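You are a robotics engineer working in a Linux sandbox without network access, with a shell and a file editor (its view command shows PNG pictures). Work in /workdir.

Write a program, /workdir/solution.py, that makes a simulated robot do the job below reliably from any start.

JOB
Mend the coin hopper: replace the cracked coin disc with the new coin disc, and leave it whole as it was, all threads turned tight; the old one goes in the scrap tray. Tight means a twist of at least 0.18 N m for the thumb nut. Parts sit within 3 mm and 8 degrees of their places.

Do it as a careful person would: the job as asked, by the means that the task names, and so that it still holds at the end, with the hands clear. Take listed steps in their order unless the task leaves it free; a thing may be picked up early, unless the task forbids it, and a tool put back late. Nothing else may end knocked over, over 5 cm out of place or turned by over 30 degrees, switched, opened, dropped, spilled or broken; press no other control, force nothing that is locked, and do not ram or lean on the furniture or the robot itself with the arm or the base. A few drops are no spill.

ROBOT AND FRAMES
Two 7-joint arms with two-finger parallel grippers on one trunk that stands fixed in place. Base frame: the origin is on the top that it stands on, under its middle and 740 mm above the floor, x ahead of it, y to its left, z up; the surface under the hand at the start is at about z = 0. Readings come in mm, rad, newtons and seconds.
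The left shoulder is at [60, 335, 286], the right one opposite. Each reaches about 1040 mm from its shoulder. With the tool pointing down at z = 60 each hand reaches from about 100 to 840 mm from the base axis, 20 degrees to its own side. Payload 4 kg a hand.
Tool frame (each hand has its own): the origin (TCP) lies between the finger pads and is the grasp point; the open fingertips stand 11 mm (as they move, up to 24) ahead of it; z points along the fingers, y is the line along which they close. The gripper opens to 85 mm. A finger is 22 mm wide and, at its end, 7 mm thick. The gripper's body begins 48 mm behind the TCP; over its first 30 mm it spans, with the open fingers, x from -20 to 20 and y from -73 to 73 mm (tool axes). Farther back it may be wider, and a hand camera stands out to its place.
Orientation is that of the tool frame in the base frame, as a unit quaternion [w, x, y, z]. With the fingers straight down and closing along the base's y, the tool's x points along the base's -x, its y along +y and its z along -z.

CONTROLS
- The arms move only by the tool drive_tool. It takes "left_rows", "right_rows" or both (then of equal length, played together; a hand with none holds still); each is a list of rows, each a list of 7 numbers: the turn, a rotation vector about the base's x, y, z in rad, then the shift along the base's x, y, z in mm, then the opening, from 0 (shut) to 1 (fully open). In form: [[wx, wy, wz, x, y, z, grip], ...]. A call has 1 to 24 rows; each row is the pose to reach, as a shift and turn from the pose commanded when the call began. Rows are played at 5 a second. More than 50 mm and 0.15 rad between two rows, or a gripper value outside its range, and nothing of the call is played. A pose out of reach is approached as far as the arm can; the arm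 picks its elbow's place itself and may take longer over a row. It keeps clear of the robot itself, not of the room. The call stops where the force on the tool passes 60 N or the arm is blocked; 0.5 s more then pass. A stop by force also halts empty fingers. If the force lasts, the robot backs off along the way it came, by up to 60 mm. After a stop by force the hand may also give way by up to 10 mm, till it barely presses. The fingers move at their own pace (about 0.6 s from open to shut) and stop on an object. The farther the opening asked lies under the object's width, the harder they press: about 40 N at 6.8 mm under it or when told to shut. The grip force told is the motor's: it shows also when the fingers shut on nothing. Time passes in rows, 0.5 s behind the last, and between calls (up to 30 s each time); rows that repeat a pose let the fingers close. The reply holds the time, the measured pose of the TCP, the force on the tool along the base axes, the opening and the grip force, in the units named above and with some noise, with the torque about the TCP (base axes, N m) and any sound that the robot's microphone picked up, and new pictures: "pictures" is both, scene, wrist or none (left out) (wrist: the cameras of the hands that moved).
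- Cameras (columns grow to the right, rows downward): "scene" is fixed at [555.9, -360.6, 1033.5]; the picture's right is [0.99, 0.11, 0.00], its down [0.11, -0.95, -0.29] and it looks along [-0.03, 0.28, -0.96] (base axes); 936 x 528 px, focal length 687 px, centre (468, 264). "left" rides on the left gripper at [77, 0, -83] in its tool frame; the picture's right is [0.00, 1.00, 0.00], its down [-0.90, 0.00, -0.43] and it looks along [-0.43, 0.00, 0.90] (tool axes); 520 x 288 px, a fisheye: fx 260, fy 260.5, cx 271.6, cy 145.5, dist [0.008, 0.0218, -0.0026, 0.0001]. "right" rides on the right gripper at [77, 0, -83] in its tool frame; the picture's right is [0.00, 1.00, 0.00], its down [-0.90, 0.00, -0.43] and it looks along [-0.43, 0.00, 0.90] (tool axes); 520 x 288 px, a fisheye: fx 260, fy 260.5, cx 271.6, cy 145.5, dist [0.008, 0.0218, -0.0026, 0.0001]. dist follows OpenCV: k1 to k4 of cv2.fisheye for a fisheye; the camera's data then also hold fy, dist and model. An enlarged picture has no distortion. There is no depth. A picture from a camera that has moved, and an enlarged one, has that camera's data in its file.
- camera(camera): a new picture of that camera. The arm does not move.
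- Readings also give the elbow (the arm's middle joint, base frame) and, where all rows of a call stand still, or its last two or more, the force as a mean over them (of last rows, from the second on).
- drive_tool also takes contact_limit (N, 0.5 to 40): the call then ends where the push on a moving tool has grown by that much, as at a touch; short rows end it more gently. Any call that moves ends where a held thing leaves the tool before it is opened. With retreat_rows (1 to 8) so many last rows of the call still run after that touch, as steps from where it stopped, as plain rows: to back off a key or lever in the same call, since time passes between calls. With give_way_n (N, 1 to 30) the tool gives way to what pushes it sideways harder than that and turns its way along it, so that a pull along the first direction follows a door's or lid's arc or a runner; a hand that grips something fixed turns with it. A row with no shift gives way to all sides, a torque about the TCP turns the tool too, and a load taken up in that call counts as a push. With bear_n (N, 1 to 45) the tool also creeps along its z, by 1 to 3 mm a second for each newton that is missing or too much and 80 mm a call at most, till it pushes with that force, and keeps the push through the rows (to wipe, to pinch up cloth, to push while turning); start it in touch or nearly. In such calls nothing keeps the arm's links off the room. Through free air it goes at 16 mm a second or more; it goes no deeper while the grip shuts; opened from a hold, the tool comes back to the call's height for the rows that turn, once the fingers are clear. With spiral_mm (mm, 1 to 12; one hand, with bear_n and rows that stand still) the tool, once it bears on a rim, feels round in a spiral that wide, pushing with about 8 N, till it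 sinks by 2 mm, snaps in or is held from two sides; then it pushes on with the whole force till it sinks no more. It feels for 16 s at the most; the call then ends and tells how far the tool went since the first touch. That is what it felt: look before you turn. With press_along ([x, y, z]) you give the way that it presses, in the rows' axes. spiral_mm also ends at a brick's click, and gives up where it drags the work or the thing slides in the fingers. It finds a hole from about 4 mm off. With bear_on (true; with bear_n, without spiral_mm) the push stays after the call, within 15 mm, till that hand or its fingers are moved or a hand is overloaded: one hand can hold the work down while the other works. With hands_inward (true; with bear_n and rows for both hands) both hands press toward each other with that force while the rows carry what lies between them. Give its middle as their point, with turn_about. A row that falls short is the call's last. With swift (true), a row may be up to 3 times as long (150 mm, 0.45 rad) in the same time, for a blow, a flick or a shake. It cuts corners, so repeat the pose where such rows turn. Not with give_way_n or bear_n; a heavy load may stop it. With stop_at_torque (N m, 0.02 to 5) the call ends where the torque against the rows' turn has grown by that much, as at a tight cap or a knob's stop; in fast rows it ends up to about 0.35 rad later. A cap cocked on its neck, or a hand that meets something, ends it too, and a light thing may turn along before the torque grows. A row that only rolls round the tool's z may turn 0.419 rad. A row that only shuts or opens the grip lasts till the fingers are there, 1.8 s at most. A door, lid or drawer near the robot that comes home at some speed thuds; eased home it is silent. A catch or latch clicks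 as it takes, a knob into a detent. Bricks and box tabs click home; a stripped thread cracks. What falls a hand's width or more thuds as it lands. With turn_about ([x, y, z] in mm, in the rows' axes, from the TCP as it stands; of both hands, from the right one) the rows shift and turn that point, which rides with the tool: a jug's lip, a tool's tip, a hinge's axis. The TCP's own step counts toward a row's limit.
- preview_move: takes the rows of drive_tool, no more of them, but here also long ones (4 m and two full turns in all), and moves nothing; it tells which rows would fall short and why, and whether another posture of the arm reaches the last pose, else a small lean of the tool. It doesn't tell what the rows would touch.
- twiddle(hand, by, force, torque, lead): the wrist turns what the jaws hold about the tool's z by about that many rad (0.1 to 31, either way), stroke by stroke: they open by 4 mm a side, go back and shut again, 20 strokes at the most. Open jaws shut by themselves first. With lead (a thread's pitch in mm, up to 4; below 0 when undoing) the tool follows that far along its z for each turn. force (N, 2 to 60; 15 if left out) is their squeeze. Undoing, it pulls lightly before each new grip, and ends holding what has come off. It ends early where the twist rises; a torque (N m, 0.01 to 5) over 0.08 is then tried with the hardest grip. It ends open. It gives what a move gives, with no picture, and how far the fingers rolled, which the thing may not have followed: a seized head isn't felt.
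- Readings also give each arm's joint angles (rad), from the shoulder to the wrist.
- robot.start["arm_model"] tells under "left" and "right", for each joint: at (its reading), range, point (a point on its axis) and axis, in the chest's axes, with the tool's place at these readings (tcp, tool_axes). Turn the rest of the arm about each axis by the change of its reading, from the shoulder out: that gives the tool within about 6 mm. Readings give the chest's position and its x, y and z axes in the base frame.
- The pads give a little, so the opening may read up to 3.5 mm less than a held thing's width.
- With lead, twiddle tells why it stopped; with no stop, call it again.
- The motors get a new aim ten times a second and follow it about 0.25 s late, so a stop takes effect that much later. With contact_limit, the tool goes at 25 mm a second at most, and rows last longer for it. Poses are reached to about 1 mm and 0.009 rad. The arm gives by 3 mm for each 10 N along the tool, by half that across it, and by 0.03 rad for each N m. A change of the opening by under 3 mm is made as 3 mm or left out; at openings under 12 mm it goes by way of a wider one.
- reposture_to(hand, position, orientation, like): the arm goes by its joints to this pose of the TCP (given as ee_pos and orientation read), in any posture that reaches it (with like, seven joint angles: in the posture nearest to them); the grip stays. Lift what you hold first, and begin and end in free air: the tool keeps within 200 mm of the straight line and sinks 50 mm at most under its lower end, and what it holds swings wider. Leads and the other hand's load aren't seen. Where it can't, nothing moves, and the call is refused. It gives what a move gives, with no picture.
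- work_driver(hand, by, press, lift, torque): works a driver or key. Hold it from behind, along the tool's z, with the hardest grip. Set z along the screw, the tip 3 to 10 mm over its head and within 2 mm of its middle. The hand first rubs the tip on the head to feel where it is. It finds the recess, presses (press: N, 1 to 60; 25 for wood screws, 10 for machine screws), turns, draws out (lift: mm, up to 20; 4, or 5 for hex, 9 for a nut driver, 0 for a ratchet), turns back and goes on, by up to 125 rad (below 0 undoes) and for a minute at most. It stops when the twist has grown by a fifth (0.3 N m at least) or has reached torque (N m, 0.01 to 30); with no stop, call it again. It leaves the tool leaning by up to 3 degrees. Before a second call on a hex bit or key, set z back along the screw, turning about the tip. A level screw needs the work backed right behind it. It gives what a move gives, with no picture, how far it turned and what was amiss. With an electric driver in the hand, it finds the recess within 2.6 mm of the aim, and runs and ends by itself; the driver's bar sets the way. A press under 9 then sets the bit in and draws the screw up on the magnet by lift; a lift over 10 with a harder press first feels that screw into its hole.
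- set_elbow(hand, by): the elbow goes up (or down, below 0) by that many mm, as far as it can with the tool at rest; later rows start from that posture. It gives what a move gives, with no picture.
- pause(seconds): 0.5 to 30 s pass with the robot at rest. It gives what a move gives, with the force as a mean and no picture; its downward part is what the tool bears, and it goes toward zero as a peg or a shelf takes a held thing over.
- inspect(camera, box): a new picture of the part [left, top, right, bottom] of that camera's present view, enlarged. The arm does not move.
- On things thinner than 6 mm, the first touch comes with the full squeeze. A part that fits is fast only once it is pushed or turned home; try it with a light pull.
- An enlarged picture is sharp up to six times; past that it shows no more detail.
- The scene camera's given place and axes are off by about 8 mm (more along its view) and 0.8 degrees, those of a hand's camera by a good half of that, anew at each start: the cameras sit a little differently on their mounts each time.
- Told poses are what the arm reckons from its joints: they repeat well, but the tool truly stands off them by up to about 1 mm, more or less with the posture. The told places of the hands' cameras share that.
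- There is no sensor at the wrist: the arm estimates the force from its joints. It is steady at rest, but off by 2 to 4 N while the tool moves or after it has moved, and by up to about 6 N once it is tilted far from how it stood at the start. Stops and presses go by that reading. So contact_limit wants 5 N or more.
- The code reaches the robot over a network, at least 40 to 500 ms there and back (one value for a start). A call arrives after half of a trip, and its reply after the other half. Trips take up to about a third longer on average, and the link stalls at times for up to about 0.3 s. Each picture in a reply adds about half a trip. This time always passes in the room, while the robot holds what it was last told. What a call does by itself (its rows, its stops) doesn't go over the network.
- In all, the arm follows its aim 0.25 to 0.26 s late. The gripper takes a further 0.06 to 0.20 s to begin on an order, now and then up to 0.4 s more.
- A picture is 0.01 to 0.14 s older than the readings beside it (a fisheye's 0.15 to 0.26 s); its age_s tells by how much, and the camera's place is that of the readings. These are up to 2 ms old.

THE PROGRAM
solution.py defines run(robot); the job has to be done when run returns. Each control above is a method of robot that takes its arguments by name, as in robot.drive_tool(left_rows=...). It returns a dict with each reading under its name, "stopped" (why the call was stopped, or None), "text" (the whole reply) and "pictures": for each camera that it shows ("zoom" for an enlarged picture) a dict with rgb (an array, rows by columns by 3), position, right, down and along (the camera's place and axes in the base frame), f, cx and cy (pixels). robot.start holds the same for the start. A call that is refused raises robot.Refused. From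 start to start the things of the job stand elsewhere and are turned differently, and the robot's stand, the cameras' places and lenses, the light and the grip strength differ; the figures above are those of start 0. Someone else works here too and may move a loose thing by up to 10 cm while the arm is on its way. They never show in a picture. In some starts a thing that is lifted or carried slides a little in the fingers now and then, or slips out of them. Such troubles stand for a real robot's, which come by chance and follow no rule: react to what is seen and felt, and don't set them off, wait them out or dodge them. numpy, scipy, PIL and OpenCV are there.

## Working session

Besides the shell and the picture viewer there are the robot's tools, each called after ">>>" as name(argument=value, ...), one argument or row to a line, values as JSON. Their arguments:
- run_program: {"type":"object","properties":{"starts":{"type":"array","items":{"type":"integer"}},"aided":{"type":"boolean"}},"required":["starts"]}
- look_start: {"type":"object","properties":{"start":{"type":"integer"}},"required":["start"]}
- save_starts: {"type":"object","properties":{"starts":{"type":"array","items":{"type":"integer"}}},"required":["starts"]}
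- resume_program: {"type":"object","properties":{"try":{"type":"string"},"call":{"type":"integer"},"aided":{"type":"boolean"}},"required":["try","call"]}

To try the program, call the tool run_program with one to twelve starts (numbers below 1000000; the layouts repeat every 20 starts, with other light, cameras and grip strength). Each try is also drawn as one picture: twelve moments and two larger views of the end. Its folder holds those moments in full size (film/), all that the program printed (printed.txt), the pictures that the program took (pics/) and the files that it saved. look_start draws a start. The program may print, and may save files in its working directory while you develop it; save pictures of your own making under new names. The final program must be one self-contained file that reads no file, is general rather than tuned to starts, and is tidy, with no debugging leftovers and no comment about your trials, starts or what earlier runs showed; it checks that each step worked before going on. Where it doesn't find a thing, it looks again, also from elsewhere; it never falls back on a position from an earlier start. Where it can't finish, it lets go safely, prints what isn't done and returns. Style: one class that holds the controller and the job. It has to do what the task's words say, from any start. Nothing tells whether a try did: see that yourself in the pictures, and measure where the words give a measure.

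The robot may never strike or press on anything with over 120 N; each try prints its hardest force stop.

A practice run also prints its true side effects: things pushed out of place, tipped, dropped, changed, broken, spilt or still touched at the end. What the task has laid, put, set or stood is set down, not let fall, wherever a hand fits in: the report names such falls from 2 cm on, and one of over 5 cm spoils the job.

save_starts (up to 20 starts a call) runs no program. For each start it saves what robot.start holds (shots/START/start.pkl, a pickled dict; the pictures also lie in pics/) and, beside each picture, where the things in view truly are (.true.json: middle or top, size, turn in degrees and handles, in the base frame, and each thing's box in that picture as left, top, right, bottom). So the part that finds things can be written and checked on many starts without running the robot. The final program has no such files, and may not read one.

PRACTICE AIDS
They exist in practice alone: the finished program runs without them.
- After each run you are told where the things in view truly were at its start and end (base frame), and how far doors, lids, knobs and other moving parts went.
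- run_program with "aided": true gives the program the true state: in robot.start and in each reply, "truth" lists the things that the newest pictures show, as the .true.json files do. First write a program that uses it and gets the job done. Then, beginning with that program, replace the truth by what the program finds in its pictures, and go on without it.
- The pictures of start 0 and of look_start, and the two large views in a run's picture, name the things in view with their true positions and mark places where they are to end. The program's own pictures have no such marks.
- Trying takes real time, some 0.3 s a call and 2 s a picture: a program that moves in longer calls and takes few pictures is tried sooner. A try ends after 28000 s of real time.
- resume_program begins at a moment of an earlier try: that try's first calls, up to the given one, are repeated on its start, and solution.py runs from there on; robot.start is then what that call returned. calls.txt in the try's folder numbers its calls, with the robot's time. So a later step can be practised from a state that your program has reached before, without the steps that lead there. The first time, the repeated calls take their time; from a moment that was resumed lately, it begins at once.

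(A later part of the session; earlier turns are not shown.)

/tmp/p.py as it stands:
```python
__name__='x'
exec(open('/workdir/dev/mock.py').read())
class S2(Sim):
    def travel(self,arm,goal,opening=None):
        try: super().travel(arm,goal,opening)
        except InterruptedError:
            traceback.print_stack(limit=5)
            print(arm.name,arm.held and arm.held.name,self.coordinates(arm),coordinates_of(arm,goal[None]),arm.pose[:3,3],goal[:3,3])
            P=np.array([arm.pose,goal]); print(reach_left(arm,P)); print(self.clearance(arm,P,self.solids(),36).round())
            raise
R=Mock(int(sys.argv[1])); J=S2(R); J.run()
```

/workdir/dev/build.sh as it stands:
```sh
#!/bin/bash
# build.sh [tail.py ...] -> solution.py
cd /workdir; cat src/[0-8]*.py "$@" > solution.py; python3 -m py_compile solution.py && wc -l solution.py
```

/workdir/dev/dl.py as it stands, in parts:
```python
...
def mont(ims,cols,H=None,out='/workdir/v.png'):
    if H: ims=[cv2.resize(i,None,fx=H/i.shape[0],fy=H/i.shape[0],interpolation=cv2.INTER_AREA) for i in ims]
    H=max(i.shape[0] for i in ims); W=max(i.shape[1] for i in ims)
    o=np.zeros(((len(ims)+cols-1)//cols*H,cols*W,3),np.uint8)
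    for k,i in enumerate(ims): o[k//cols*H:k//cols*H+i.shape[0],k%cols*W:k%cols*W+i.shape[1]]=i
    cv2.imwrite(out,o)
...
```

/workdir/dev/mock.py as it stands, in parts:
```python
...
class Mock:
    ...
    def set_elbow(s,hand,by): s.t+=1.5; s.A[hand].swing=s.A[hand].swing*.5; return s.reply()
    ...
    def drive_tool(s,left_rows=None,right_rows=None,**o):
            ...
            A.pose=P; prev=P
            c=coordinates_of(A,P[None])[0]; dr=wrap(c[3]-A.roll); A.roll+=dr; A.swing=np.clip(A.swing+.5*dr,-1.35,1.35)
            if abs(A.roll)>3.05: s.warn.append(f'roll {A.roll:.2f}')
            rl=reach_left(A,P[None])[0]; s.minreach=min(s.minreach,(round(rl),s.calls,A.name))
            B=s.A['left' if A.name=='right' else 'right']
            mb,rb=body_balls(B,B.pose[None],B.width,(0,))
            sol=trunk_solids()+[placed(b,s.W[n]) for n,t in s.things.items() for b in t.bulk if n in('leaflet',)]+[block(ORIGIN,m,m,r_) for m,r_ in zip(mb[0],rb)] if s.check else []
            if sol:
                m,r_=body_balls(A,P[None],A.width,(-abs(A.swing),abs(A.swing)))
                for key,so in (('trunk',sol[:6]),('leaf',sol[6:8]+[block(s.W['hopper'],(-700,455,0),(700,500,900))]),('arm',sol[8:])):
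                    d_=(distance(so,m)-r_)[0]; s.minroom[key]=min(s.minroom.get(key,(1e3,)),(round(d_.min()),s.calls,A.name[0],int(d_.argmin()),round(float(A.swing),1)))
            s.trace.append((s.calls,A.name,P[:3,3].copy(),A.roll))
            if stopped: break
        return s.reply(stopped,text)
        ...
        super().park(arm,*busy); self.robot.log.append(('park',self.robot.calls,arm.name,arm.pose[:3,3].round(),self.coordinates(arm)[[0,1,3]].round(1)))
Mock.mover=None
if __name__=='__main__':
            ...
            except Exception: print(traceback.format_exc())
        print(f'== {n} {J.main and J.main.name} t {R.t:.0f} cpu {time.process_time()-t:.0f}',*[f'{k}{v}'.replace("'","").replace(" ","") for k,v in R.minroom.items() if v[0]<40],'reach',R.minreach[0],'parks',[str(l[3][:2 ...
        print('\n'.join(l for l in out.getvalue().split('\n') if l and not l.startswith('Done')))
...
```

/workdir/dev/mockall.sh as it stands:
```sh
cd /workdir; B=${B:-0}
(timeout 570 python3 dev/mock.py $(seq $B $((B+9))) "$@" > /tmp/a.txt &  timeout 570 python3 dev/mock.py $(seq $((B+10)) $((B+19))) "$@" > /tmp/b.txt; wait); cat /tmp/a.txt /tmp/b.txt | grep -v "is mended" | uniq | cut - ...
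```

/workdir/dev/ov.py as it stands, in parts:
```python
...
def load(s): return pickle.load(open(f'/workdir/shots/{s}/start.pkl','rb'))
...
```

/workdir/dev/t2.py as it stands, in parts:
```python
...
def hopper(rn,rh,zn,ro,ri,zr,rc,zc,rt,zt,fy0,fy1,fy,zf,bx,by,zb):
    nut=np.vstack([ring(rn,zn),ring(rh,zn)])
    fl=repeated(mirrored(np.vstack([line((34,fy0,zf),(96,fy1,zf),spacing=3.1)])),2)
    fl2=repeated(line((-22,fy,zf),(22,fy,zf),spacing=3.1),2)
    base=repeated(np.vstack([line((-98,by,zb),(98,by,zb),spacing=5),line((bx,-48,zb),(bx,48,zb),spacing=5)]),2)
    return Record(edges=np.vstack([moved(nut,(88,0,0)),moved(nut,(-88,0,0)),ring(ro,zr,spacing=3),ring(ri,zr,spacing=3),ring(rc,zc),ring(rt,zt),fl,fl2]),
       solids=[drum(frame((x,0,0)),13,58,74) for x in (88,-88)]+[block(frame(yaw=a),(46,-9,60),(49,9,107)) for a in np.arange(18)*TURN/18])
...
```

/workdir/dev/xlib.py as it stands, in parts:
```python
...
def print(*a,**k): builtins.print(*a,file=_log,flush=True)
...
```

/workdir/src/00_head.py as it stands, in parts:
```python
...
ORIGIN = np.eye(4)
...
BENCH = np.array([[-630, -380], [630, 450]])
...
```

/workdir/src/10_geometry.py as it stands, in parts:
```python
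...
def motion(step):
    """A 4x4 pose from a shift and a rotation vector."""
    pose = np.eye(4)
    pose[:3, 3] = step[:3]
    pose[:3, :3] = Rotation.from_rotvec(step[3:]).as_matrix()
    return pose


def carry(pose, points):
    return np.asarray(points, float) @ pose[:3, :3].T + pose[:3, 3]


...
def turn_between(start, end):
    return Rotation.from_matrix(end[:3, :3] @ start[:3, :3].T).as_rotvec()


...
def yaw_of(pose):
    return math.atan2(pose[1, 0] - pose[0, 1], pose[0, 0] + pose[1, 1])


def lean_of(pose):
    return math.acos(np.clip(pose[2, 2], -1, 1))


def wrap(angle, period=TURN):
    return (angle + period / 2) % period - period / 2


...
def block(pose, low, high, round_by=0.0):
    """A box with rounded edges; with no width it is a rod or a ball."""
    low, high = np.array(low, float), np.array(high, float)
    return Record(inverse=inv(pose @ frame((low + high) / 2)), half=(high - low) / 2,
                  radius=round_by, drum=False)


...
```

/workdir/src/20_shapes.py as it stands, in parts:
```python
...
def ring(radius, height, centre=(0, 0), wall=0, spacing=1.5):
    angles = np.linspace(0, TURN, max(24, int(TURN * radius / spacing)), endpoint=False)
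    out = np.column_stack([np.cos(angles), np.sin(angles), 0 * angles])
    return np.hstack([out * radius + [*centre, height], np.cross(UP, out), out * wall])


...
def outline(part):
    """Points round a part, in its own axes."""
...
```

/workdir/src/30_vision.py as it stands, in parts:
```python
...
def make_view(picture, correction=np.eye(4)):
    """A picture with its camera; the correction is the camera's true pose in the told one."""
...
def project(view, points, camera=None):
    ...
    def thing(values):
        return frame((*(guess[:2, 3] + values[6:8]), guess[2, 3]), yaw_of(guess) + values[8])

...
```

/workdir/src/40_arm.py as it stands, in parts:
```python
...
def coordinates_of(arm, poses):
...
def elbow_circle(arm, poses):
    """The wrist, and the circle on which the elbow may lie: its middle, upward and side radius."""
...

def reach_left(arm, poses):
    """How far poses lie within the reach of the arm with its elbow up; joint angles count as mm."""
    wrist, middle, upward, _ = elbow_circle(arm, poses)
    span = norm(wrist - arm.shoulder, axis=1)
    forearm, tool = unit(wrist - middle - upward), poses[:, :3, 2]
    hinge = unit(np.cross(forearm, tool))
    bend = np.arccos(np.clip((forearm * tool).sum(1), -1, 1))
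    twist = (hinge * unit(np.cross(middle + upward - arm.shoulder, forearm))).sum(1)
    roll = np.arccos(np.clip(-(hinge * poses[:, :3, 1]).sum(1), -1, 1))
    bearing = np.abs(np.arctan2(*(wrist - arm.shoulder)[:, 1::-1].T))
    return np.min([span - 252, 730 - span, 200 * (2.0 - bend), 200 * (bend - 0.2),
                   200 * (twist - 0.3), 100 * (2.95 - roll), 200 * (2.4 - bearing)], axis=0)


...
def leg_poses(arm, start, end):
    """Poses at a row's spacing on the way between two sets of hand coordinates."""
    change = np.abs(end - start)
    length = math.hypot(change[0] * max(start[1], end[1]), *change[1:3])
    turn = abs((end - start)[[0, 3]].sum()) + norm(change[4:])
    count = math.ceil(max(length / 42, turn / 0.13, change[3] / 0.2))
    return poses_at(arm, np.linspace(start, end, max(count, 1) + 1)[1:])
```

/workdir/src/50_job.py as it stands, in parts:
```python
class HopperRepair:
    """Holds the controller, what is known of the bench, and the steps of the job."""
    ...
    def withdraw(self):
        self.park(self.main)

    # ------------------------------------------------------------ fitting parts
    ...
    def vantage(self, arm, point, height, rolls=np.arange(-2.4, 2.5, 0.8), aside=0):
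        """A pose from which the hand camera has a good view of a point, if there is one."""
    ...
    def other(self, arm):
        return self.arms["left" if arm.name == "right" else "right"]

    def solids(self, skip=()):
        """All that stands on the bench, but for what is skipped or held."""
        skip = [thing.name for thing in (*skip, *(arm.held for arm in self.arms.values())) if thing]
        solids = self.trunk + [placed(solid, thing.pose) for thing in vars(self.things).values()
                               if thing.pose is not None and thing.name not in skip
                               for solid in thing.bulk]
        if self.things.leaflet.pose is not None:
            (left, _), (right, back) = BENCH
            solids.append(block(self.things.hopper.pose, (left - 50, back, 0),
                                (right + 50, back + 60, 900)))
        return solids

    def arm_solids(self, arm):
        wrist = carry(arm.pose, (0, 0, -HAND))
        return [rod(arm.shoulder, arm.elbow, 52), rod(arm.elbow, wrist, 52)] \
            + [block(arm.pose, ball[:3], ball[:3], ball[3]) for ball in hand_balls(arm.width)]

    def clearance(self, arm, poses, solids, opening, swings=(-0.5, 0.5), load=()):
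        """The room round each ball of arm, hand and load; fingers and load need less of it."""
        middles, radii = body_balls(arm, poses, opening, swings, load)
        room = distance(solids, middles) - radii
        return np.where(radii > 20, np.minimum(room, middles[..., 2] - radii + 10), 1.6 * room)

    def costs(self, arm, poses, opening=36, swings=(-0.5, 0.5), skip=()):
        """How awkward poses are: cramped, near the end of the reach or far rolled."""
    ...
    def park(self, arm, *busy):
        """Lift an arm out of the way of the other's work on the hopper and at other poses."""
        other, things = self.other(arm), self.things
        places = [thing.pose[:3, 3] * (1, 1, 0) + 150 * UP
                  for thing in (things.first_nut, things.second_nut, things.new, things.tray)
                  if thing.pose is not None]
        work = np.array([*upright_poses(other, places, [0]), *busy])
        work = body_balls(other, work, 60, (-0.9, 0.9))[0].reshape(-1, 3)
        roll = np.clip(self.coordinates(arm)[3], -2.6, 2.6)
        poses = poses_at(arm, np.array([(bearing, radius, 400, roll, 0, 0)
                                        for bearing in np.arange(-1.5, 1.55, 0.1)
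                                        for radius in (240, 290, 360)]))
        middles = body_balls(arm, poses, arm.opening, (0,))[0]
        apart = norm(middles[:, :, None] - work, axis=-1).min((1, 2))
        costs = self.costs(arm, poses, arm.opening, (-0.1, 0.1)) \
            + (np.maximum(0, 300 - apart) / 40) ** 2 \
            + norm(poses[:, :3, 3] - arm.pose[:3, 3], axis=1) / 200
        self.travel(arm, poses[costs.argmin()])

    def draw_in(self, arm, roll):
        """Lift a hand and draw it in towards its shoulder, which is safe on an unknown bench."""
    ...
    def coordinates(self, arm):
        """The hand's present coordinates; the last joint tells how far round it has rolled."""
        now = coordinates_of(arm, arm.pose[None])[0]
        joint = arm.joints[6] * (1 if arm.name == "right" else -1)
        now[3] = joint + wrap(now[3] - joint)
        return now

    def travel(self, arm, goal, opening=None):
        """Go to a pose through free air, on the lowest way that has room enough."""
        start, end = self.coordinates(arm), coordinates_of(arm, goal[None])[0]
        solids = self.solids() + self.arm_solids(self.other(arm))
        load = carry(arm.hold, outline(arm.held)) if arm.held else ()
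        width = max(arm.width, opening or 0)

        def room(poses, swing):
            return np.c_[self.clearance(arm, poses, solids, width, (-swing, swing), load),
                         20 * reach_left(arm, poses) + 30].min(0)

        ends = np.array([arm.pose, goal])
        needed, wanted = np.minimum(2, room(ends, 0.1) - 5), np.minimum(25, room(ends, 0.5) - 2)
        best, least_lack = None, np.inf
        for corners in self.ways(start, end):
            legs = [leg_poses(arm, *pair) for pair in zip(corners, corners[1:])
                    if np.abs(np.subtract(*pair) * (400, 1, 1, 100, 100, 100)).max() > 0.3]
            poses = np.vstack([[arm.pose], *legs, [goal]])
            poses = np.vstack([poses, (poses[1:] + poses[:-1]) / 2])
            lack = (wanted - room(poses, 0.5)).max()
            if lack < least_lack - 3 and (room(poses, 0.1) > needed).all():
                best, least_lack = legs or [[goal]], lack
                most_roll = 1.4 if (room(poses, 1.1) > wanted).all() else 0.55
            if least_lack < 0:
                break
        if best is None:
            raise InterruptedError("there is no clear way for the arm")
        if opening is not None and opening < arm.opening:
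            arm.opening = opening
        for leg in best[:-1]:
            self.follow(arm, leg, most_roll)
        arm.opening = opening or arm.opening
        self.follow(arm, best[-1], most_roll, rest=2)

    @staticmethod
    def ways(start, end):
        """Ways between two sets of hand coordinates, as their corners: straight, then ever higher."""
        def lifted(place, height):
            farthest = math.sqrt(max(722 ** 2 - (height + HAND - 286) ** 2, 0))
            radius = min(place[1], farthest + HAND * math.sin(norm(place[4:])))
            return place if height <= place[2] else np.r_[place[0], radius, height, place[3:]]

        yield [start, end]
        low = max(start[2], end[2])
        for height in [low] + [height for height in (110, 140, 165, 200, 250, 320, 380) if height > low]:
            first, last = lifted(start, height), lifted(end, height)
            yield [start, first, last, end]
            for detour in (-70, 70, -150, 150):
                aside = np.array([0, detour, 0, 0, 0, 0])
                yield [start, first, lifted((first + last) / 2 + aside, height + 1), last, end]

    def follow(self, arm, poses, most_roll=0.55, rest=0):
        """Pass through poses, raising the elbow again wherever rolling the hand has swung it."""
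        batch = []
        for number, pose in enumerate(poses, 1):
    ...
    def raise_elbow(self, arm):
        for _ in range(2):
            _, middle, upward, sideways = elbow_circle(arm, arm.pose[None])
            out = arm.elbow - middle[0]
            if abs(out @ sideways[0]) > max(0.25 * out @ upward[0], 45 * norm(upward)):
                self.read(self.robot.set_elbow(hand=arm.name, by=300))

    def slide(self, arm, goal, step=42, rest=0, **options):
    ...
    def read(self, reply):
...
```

```bash
cd /workdir && python3 - <<'EOF'
exec(open('dev/dl.py').read())
ims=[]
for s in (19,9,15):
    st=pickle.load(open(f'shots/{s}/start.pkl','rb'))
    v=make_view(st['pictures']['scene']); k=3
    img=cv2.resize(st['pictures']['scene']['rgb'][...,::-1],None,fx=k,fy=k,interpolation=cv2.INTER_CUBIC)
    for z in (50,112):
        P=np.array([(73,28,z),(73,-28,z),(-115,-28,z),(-115,28,z)],float)
        cv2.polylines(img,[np.int32(project(v,P)*k)],True,(0,0,255),1)
    cv2.polylines(img,[np.int32(project(v,ring(50,0)[:,:3])*k)],True,(0,255,0),1)
    c=np.int32(project(v,np.array([[60,20,40.]]))[0]*k)
    ims.append(img[max(0,c[1]-260):c[1]+260,max(0,c[0]-260):c[0]+260])
mont(ims,3)
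EOF
```

```text
(no output)
```

View /workdir/v.png

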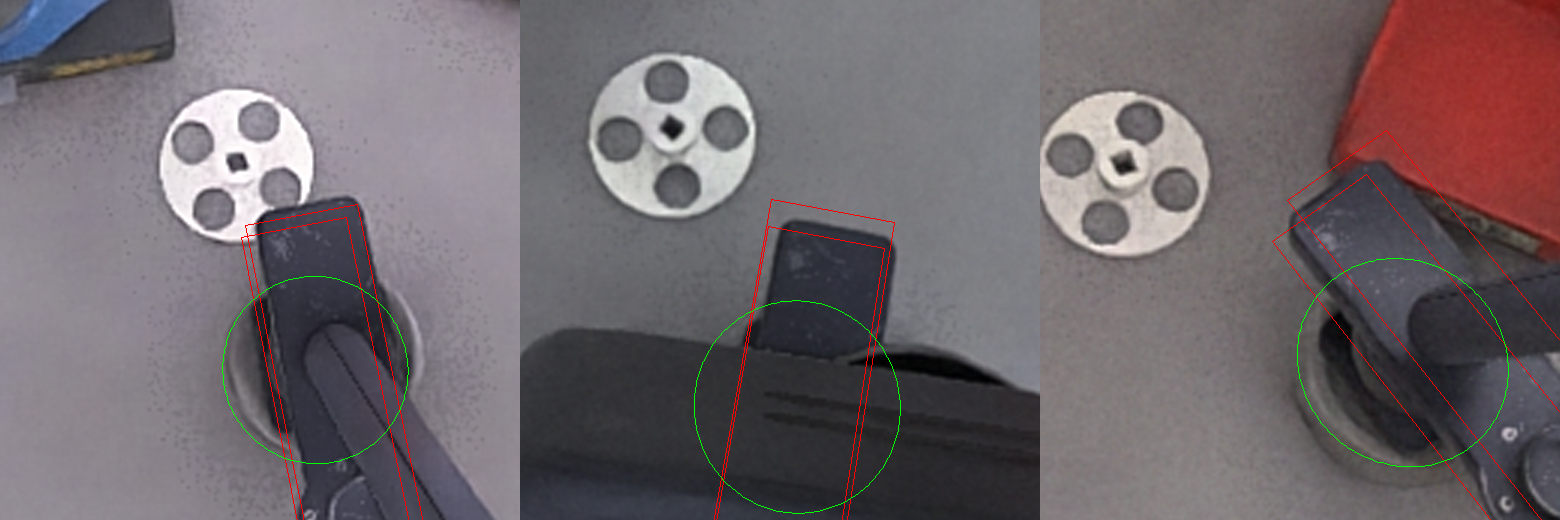

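```bash
cd /workdir && python3 - <<'EOF'
s=open('src/50_job.py').read()
def rep(a,b,n=1):
    global s
    assert s.count(a)==n,(a,s.count(a))
    s=s.replace(a,b)
rep('''                yield [start, first, lifted((first + last) / 2 + aside, height + 1), last, end]
''','''                yield [start, first, lifted((first + last) / 2 + aside, height + 1), last, end]
            for across, outward, _ in grid(25, 25) if height in (165, 250) else ():
                clear = start + (across / start[1], outward, 0, -across / start[1], 0, 0)
                yield [start, clear, lifted(clear, height), last, end]
''')
open('src/50_job.py','w').write(s)
EOF
python3 /tmp/p.py 19 2>&1 | grep -v Done; B=20 dev/mockall.sh -m | grep -v "moved" | cut -c1-200
```

```text
The hopper is mended.
== 20 right t 694 cpu 10 leaf(30,169,r,7,-0.2) reach 16 parks ['[418. 299.]']
== 21 left t 634 cpu 9 leaf(35,118,l,18,-0.5) reach 17 parks ['[ 418. -371.]']
== 22 right t 695 cpu 11 leaf(39,161,r,12,0.2) reach 8 parks ['[418. 299.]']
== 23 left t 642 cpu 9 leaf(30,0,r,24,0.1) reach 8 parks ['[ 300. -335.]']
== 24 left t 663 cpu 9 leaf(27,333,l,7,0.0) reach 22 parks ['[ 418. -371.]', '[ 335. -567.]'] view scrap tray 0.28
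== 25 right t 776 cpu 12 leaf(6,199,l,18,-0.2) reach 3 parks ['[418. 299.]', '[ 357. -538.]', '[413. 263.]'] view scrap tray 0.48
      down right cracked coin disc [ 680. -290.] 40
      down left cracked coin disc [885. 131.] 31
== 26 right t 825 cpu 13 trunk(27,387,r,18,1.0) leaf(16,169,r,10,0.4) reach -16 parks ['[ 85. 694.]', '[ 85. 694.]', '[ 85. 694.]'] roll -3.11 roll -3.08
== 27 left t 808 cpu 9 trunk(21,28,l,24,-0.7) leaf(27,196,l,10,0.2) reach 8 parks ['[  85. -694.]', '[  85. -694.]']
== 28 right t 652 cpu 8 leaf(30,113,r,10,0.2) reach 9 parks ['[418. 299.]', '[418. 299.]']
== 29 right t 705 cpu 11 trunk(23,179,r,0,-0.2) leaf(28,131,r,6,0.0) reach 4 parks ['[ 85. 694.]'] view scrap tray 0.47
== 30 right t 696 cpu 10 leaf(29,0,l,18,-0.1) reach 4 parks ['[418. 299.]']
== 31 left t 654 cpu 10 leaf(-13,323,l,18,0.3) reach 11 parks ['[ 271. -450.]']
== 32 right t 685 cpu 8 leaf(25,0,l,18,-0.1) reach 16 parks ['[420. 335.]']
== 33 left t 858 cpu 13 trunk(21,29,l,24,-0.7) leaf(7,214,l,0,0.2) reach -14 parks ['[  85. -694.]', '[413. 263.]', '[  85. -694.]', '[  85. -694.]'] roll 3.09 roll 3.06
Trouble: there is no clear way for the arm.
      down right cracked coin disc [ -74. -192.] 12
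== 34 right t 661 cpu 8 reach 17 parks ['[418. 299.]']
== 35 right t 435 cpu 10 trunk(11,181,r,0,-0.3) leaf(26,151,r,4,0.2) reach 2 parks ['[311. 593.]', '[311. 593.]', '[ 85. 694.]']
Trouble: there is no clear way for the arm.
Stopped: too many tries to fit the stirrer. Not done: fit the stirrer; fit the spindle cap; fit the bowl; fit the first thumb nut; fit the second thumb nut; clear the hands
== 36 left t 698 cpu 11 leaf(13,354,l,18,0.2) reach 3 parks ['[ 418. -371.]', '[ 335. -567.]']
== 37 right t 662 cpu 8 reach 9 parks ['[418. 299.]'] view stirrer 0.12
== 38 left t 749 cpu 12 leaf(10,203,l,18,-0.1) reach 8 parks ['[ 344. -393.]', '[ 376. -508.]', '[ 376. -508.]', '[300. 335.]', '[ 244. -490.]']
      down right new coin disc [290. 130.] 0
== 39 right t 735 cpu 11 trunk(16,182,r,13,-0.2) leaf(36,380,r,10,0.1) reach 4 parks ['[121. 690.]']
```

```bash
cd /workdir && python3 - <<'EOF'
s=open('src/50_job.py').read()
def rep(a,b,n=1):
    global s
    assert s.count(a)==n,(a,s.count(a))
    s=s.replace(a,b)
rep('''            _, middle, upward, sideways = elbow_circle(arm, arm.pose[None])
            out = arm.elbow - middle[0]
            if abs(out @ sideways[0]) > max(0.25 * out @ upward[0], 45 * norm(upward)):
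                self.read(self.robot.set_elbow(hand=arm.name, by=300))
''','''            angle, radius = elbow_swing(arm)
            if abs(angle) > max(0.25, 45 / radius):
                self.read(self.robot.set_elbow(hand=arm.name, by=300))
''')
rep("self.costs(arm, poses, arm.opening, (-0.1, 0.1))","self.costs(arm, poses, arm.opening, elbow_swing(arm)[0] + np.array([-0.1, 0.1]))")
rep('''        self.park(self.main)
''','''        self.travel(self.main, self.vantage(self.main, self.things.hopper.pose[:3, 3], 260))
''')
open('src/50_job.py','w').write(s)
s=open('src/40_arm.py').read()
rep('''def reach_left(''','''def elbow_swing(arm):
    """By what angle the elbow has swung from the top of its circle, and the circle's radius."""
    _, middle, upward, sideways = elbow_circle(arm, arm.pose[None])
    out = arm.elbow - middle[0]
    return math.atan2(out @ sideways[0], out @ upward[0]), norm(upward)


def reach_left(''')
open('src/40_arm.py','w').write(s)
s=open('dev/mock.py').read()
rep("(-abs(A.swing),abs(A.swing))","(A.swing,A.swing) if abs(A.swing)<.3 else (-abs(A.swing),abs(A.swing))")
rep("if l[0]=='park'][:-1]","if l[0]=='park']")
rep("Mock.mover=None","""    def travel(self,arm,goal,opening=None):
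        try: super().travel(arm,goal,opening)
        except InterruptedError:
            if '-d' in sys.argv:
                print([f.name for f in traceback.extract_stack()[-5:]],arm.name,arm.held and arm.held.name,self.coordinates(arm),coordinates_of(arm,goal[None]),arm.pose[:3,3],goal[:3,3])
                P=np.array([arm.pose,goal]); print(reach_left(arm,P)); print(self.clearance(arm,P,self.solids()+self.arm_solids(self.other(arm)),36).round())
                print({t.name:t.pose[:2,3] for t in vars(self.things).values()}); sys.argv.remove('-d')
            raise
Mock.mover=None""")
open('dev/mock.py','w').write(s)
EOF
python3 dev/mock.py 35 -m -d | uniq & python3 dev/mock.py 33 -m -d |uniq; wait
```

```text
== 35 right t 441 cpu 8 trunk(11,181,r,0,-0.3) leaf(26,151,r,4,0.2) reach 2 parks ['[311. 593.]', '[311. 593.]', '[ 85. 694.]', '[ 85. 694.]']
['take', 'make_way', 'park', 'park', 'travel'] right None [  0.23 286.87  72.     0.     0.    -0.  ] [[ -1.5 360.  400.    0.    0.    0. ]] [ 339.   -268.26   72.  ] [  85.47 -694.1   400.  ]
[38.14 82.32]
[[ 74.  84.  96. 104. 119. 128.  82.  78.  73.  48.  82. 153. 119.  94.  73.  59.  73. 103. 286. 240. 194. 148. 239. 155.  30.  48.  66.  84.  75. 119.]
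 [183. 123. 185. 113. 190.  90. 126.  38. 127.  90. 134. 195.  69.  62.  57.  57.  57.  57. 127.  90.  53.  24. 152. 155. 275. 202. 134.  78. 239. 155.]]
{'hopper': array([339., 156.]), 'leaflet': array([443.9 ,  85.65]), 'scrap tray': array([ 153.33, -168.28]), 'new coin disc': array([339., 156.]), 'cracked coin disc': array([ 142.13, -169.88]), 'stirrer': array([ 399.94, -276.36]), 'spindle cap': array([211.72, -56.13]), 'bowl': array([232.93, 346.92]), 'first thumb nut': array([211.72, 240.85]), 'second thumb nut': array([148.08, 177.21])}
Trouble: there is no clear way for the arm.
Stopped: too many tries to fit the stirrer. Not done: fit the stirrer; fit the spindle cap; fit the bowl; fit the first thumb nut; fit the second thumb nut; clear the hands
      moved scrap tray [ 153. -168.]
      moved stirrer [ 400. -276.]
== 33 left t 858 cpu 12 trunk(30,235,r,10,0.3) leaf(7,215,l,0,0.2) reach -14 parks ['[  85. -694.]', '[413. 263.]', '[  85. -694.]', '[  85. -694.]'] roll 3.09 roll 3.06
['take', 'make_way', 'park', 'park', 'travel'] left None [ -1.02 676.45  78.87   1.21  -0.    -0.38] [[ -0.2  360.   400.     1.21   0.     0.  ]] [ 414.66 -241.02   78.87] [412.82 263.48 400.  ]
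[80.63 82.32]
[[ 61.  61.  83.  83. 107.  95.  97.  68. 137. 111.  81. 174. 127.  95. 119. 161. 176. 158. 286. 271. 228. 185. 239. 155. 151. 185. 155. 145. 133. 142.]
 [203. 232. 222. 253. 237. 277. 150. 202. 140. 180. 148. 267. 211. 175. 170. 170. 170. 170. 323. 340. 301. 235. 239. 155. 255. 324. 323. 246. 239. 155.]]
{'hopper': array([180.,   0.]), 'leaflet': array([372.93,  54.64]), 'scrap tray': array([ -66.87, -196.42]), 'new coin disc': array([ 211., -268.]), 'cracked coin disc': array([ 420., -240.]), 'stirrer': array([ 330., -270.]), 'spindle cap': array([ 180., -180.]), 'bowl': array([420., 390.]), 'first thumb nut': array([ 300., -180.]), 'second thumb nut': array([330., -90.])}
Trouble: there is no clear way for the arm.
The hopper is mended.
      moved scrap tray [ -67. -196.]
      down right cracked coin disc [ -74. -192.] 12
      moved stirrer [ 333. -343.]
      moved first thumb nut [ 345. -166.]
```

```bash
cd /workdir && python3 - <<'EOF'
s=open('src/50_job.py').read()
def rep(a,b,n=1):
    global s
    assert s.count(a)==n,(a,s.count(a))
    s=s.replace(a,b)
a=s.index("    def travel(self"); b=s.index("    @staticmethod\n    def ways")
s=s[:a]+'''    def travel(self, arm, goal, opening=None):
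        """Go to a pose through free air; the jaws open only on the last leg of the way."""
        opening = arm.opening if opening is None else opening
        legs, most_roll = self.route(arm, goal, max(arm.width, opening))
        if legs is None:
            raise InterruptedError("there is no clear way for the arm")
        arm.opening = min(opening, arm.opening)
        for leg in legs[:-1]:
            self.follow(arm, leg, most_roll)
        arm.opening = opening
        self.follow(arm, legs[-1], most_roll, rest=2)

    def route(self, arm, goal, opening):
        """The legs of the lowest way that has room enough, and how far the hand may roll at once."""
        solids = self.solids() + self.arm_solids(self.other(arm))
        load = carry(arm.hold, outline(arm.held)) if arm.held else ()

        def room(poses, swing):
            return np.c_[self.clearance(arm, poses, solids, opening, (-swing, swing), load),
                         20 * reach_left(arm, poses) + 30].min(0)

        ends = np.array([arm.pose, goal])
        needed, wanted = np.minimum(2, room(ends, 0.1) - 5), np.minimum(25, room(ends, 0.5) - 2)
        best, least_lack = (None, None), np.inf
        for corners in self.ways(self.coordinates(arm), coordinates_of(arm, goal[None])[0]):
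            legs = [leg_poses(arm, *pair) for pair in zip(corners, corners[1:])
                    if np.abs(np.subtract(*pair) * (400, 1, 1, 100, 100, 100)).max() > 0.3]
            poses = np.vstack([[arm.pose], *legs, [goal]])
            poses = np.vstack([poses, (poses[1:] + poses[:-1]) / 2])
            lack = (wanted - room(poses, 0.5)).max()
            if lack < least_lack - 3 and (room(poses, 0.1) > needed).all():
                best = legs or [[goal]], 1.4 if (room(poses, 1.1) > wanted).all() else 0.55
                least_lack = lack
            if least_lack < 0:
                break
        return best

'''+s[b:]
rep('''        self.travel(arm, poses[costs.argmin()])

    def draw_in''','''        for pose in poses[costs.argsort()][:np.isfinite(costs).sum()]:
            if self.route(arm, pose, arm.width)[0]:
                return self.travel(arm, pose)
        raise InterruptedError(f"the {arm.name} arm can't make way")

    def draw_in''')
rep('''            (left, _), (right, back) = BENCH
            solids.append(block(self.things.hopper.pose, (left - 50, back, 0),
                                (right + 50, back + 60, 900)))
''','''            wall = BENCH[1, 1]
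            solids.append(block(self.things.hopper.pose, (-1500, wall, 0), (1500, wall + 500, 1000)))
''')
open('src/50_job.py','w').write(s)
EOF
cat > dev/tail.py <<'EOF'


# ======================= DEBUG TAIL =======================
import builtins, time, traceback, sys, os
np.set_printoptions(precision=1, suppress=True, linewidth=220)
_log = open('log.txt', 'w')
def L(*a): builtins.print(*a, file=_log, flush=True)
def print(*a):
    L('>>>', *a)
    if not str(a[0]).startswith('Done'): builtins.print(*a)
NAMES = {'new coin disc': 'coin disc', 'bowl': 'hopper bowl', 'hopper': 'hopper bowl', 'first thumb nut': 'thumb nut', 'second thumb nut': 'thumb nut', 'leaflet': 'coin hopper leaflet'}
class Proxy:
    def __init__(s, robot):
        s.r = robot; s.start = robot.start; s.Refused = robot.Refused; s.n = 0; s.truth = robot.start.get('truth') or []; s.t = 0; s.pics = 0
    def __getattr__(s, name):
        def call(**k):
            r = getattr(s.r, name)(**k); s.n += 1
            if r.get('truth'): s.truth = r['truth']
            s.t = r.get('t', s.t)
            st = '/'.join([f.name for f in traceback.extract_stack()[:-1] if f.name not in ('run', 'attempt', 'drive', 'play', 'wrapped', '<module>', '<genexpr>', '<listcomp>')][-3:])
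            if name in ('camera', 'inspect'):
                s.pics += 1; L(s.n, name, k, st, 'pic', s.pics); return r
            h = 'left' if 'left_rows' in k or k.get('hand') == 'left' or (name == 'pause' and s.job.main.name == 'left') else 'right'
            rows = k.get(h + '_rows'); A = s.job.arms[h]
            ex = [l for l in r['text'].split('\n') if not l.startswith(('left', 'right', 'chest', 't:', 'stopped', 'truth'))]
            w, x, y, z = r[h + '_orientation']; P = motion([*r[h + '_ee_pos'], *Rotation.from_quat([x, y, z, w]).as_rotvec()])
            B = Record(shoulder=A.shoulder, pose=P, elbow=np.array(r[h + '_elbow'])); c = coordinates_of(B, P[None])[0]
            err = (P[:3, 3] - A.pose[:3, 3] - rows[-1][3:6]) if rows else ''
            L(s.n, f'{s.t:.0f}s', h[0], st, len(rows) if rows else name, {a: b for a, b in k.items() if 'rows' not in a and a != 'hand'} or '', P[:3, 3], f'r{c[3]:.2f} l{norm(c[4:]):.2f} sw{elbow_swing(B)[0]:.2f}', 'e', err,
              'F', r[h + '_wrist_force'], 'Tz', r[h + '_torque'][2], 'w', r[h + '_grip_width'], 'g', r[h + '_grasp_force'], 'STOP ' + r['stopped'][:110] if r['stopped'] else '', *[e[:200] for e in ex if not e.startswith('stops so')])
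            return r
        return call
def _truth(job, thing, pose):
    c = [t for t in job.robot.truth if t['name'] == NAMES.get(thing.name, thing.name) and 'centre' in t]
    if not c: return ''
    mid = carry(pose, (0, 0, thing.shape.height / 2 if thing.kind != 'hopper' else 81))
    t = min(c, key=lambda t: norm(mid - t['centre']))
    return f"err {mid - t['centre']} yaw {math.degrees(wrap(yaw_of(pose) - math.radians(t['yaw']), thing.shape.period or 1e-9)):.1f} tilt {t['tilt']}"
_fit = fit; _best = [0, 0]
def fit(*a, **k):
    r = _fit(*a, **k)
    if r.share > _best[0]: _best[:] = r.share, r.shown
    return r
def _wrap(name):
    f = getattr(HopperRepair, name)
    def wrapped(self, *a, **k):
        _best[:] = 0, 0; t = time.process_time()
        try: r = f(self, *a, **k)
        finally:
            if name == 'check_hold' and a[0].held:
                A = a[0]; L('   HOLD', A.held.name, f'share {_best[0]:.2f}/{_best[1]:.2f}', A.hold[:3, 3], f'lean {math.degrees(lean_of(A.pose @ A.hold)):.1f}', _truth(self, A.held, A.pose @ A.hold))
        if name == 'sight':
            L('   SIGHT', a[0].name, f'share {_best[0]:.2f}/{_best[1]:.2f} cpu {time.process_time() - t:.1f}', *((r[1].pose[:3, 3], f'{math.degrees(yaw_of(r[1].pose)):.1f} lean {math.degrees(lean_of(r[1].pose)):.1f}', _truth(self, a[0], r[1].pose)) if r[1] else ('NONE',)))
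        if name == 'spot_leaflet': L('   LEAFLET', r, _best)
        if name == 'twist_borne': L('   TWIST', round(r, 3))
        if name == 'calibrate': C = self.cameras[a[0].name].correction; L('   CAL', C[:3, 3], np.degrees(turn_between(ORIGIN, C)), a[1].pose[:3, 3], _truth(self, a[1], a[1].pose))
        return r
    setattr(HopperRepair, name, wrapped)
for _n in ('sight', 'check_hold', 'spot_leaflet', 'twist_borne', 'calibrate'): _wrap(_n)
def run(robot):
    p = Proxy(robot); p.job = HopperRepair(p)
    try: p.job.run()
    except Exception: L(traceback.format_exc()); raise
    builtins.print(f't {p.t:.0f} calls {p.n} pics {p.pics} cpu {time.process_time():.0f} main {p.job.main.name}')
EOF
python3 dev/mock.py 35 -m | uniq & python3 dev/mock.py 33 -m |uniq; wait; dev/build.sh dev/tail.py
```

```text
== 35 right t 518 cpu 12 trunk(11,181,r,0,-0.3) leaf(23,216,r,10,0.2) reach 2 parks ['[311. 593.]', '[311. 593.]', '[ 85. 694.]', '[ 85. 694.]', '[  77. -574.]', '[ 85. 694.]']
Trouble: there is no clear way for the arm.
Stopped: too many tries to fit the stirrer. Not done: fit the stirrer; fit the spindle cap; fit the bowl; fit the first thumb nut; fit the second thumb nut; clear the hands
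      moved scrap tray [ 153. -168.]
      moved stirrer [ 400. -276.]
      down left stirrer [169.  29.] 0
== 33 left t 856 cpu 13 trunk(30,234,r,10,0.3) leaf(12,214,l,0,0.2) reach -14 parks ['[  85. -694.]', '[289. 264.]', '[  85. -694.]', '[  85. -694.]'] roll 3.09 roll 3.06
The hopper is mended.
      moved scrap tray [ -67. -196.]
      down right cracked coin disc [ -74. -192.] 12
      moved stirrer [ 333. -343.]
      moved first thumb nut [ 345. -166.]
1561 solution.py
```

>>> run_program(
  starts=[0,1],
  aided=true,
)

```text
start 0: the program crashed; ended at 1085 s after 785 calls; force stops 0; side effects: none; picture: runs/014_start0/film.png
truly, at the start (base frame, mm): coin disc middle [713.0, -104.0, 10.0], turned 101.0 degrees; stirrer middle [500.0, -20.0, 72.0], turned 0.0 degrees; hopper bowl middle [500.0, -20.0, 81.0], turned 0.0 degrees; spindle cap middle [500.0, -20.0, 89.0], turned 0.0 degrees; thumb nut middle [412.0, -20.0, 67.0], turned 0.0 degrees; thumb nut middle [588.0, -20.0, 67.0], turned 0.0 degrees; cracked coin disc middle [500.0, -20.0, 56.0], turned 0.0 degrees; scrap top [757.0, 100.0, 4.0], turned 23.0 degrees; coin hopper leaflet middle [409.0, 181.0, 133.0], turned -2.0 degrees
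truly, at the end (base frame, mm): coin disc middle [80.0, -169.0, 10.0], turned -37.0 degrees; stirrer middle [501.0, -170.0, 7.0], turned -49.0 degrees; hopper bowl middle [261.0, -170.0, 27.0], turned -33.0 degrees; spindle cap middle [201.0, -20.0, 10.0], turned -24.0 degrees; thumb nut middle [291.0, -20.0, 9.0], turned -24.0 degrees; thumb nut middle [411.0, -171.0, 9.0], turned -90.0 degrees; cracked coin disc middle [767.0, 97.0, 14.0], turned 23.0 degrees; scrap top [757.0, 100.0, 4.0], turned 23.0 degrees
Trouble: the new coin disc slipped out of the fingers.
Traceback (most recent call last):
  File "solution.py", line 1559, in run
    try: p.job.run()
         ~~~~~~~~~^^
  File "solution.py", line 667, in run
    self.attempt(title, step, arguments)
    ~~~~~~~~~~~~^^^^^^^^^^^^^^^^^^^^^^^^
  File "solution.py", line 679, in attempt
    step(*arguments)
    ~~~~^^^^^^^^^^^^
  File "solution.py", line 785, in put_on
    if self.take(part, [arm], (0,), [] if part.kind == "nut" else seats) is None:
       ~~~~~~~~~^^^^^^^^^^^^^^^^^^^^^^^^^^^^^^^^^^^^^^^^^^^^^^^^^^^^^^^^
  File "solution.py", line 973, in take
    arm, grip = self.choose_grip(part, arms, tilts, places)
                ~~~~~~~~~~~~~~~~^^^^^^^^^^^^^^^^^^^^^^^^^^^
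  File "solution.py", line 1019, in choose_grip
    costs = self.dip_costs(arm, part.pose @ grips, part.opening, skip, max(HOVER, lift))
                                ~~~~~~~~~~^~~~~~~
ValueError: matmul: Input operand 0 does not have enough dimensions (has 0, gufunc core with signature (n?,k),(k,m?)->(n?,m?) requires 1)

start 1: the program ran to its end; ended at 980 s after 568 calls; force stops 0; side effects: none; picture: runs/014_start1/film.png
truly, at the start (base frame, mm): coin disc middle [567.0, 58.0, 10.0], turned 40.0 degrees; stirrer middle [400.0, -20.0, 72.0], turned 0.0 degrees; hopper bowl middle [400.0, -20.0, 81.0], turned 0.0 degrees; spindle cap middle [400.0, -20.0, 89.0], turned 0.0 degrees; thumb nut middle [312.0, -20.0, 67.0], turned 0.0 degrees; thumb nut middle [488.0, -20.0, 67.0], turned 0.0 degrees; cracked coin disc middle [400.0, -20.0, 56.0], turned 0.0 degrees; scrap top [724.0, -44.0, 4.0], turned -26.0 degrees; coin hopper leaflet middle [455.0, 282.0, 133.0], turned -15.0 degrees; scrap tray middle [724.0, -44.0, 18.0], turned -26.0 degrees
truly, at the end (base frame, mm): coin disc middle [400.0, -20.0, 56.0], turned 0.0 degrees; stirrer middle [400.0, -20.0, 72.0], turned 0.0 degrees; hopper bowl middle [400.0, -21.0, 81.0], turned 0.0 degrees; spindle cap middle [400.0, -20.0, 89.0], turned -2.0 degrees; thumb nut middle [312.0, -20.0, 67.0], turned 164.0 degrees; thumb nut middle [488.0, -20.0, 67.0], turned -13.0 degrees; cracked coin disc middle [717.0, -40.0, 14.0], turned 15.0 degrees; scrap top [724.0, -44.0, 4.0], turned -26.0 degrees; coin hopper leaflet middle [455.0, 282.0, 133.0], turned -15.0 degrees; scrap tray middle [724.0, -44.0, 18.0], turned -26.0 degrees
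Trouble: the cracked coin disc doesn't come to rest where it should.
The hopper is mended.
t 980 calls 568 pics 79 cpu 74 main left
```

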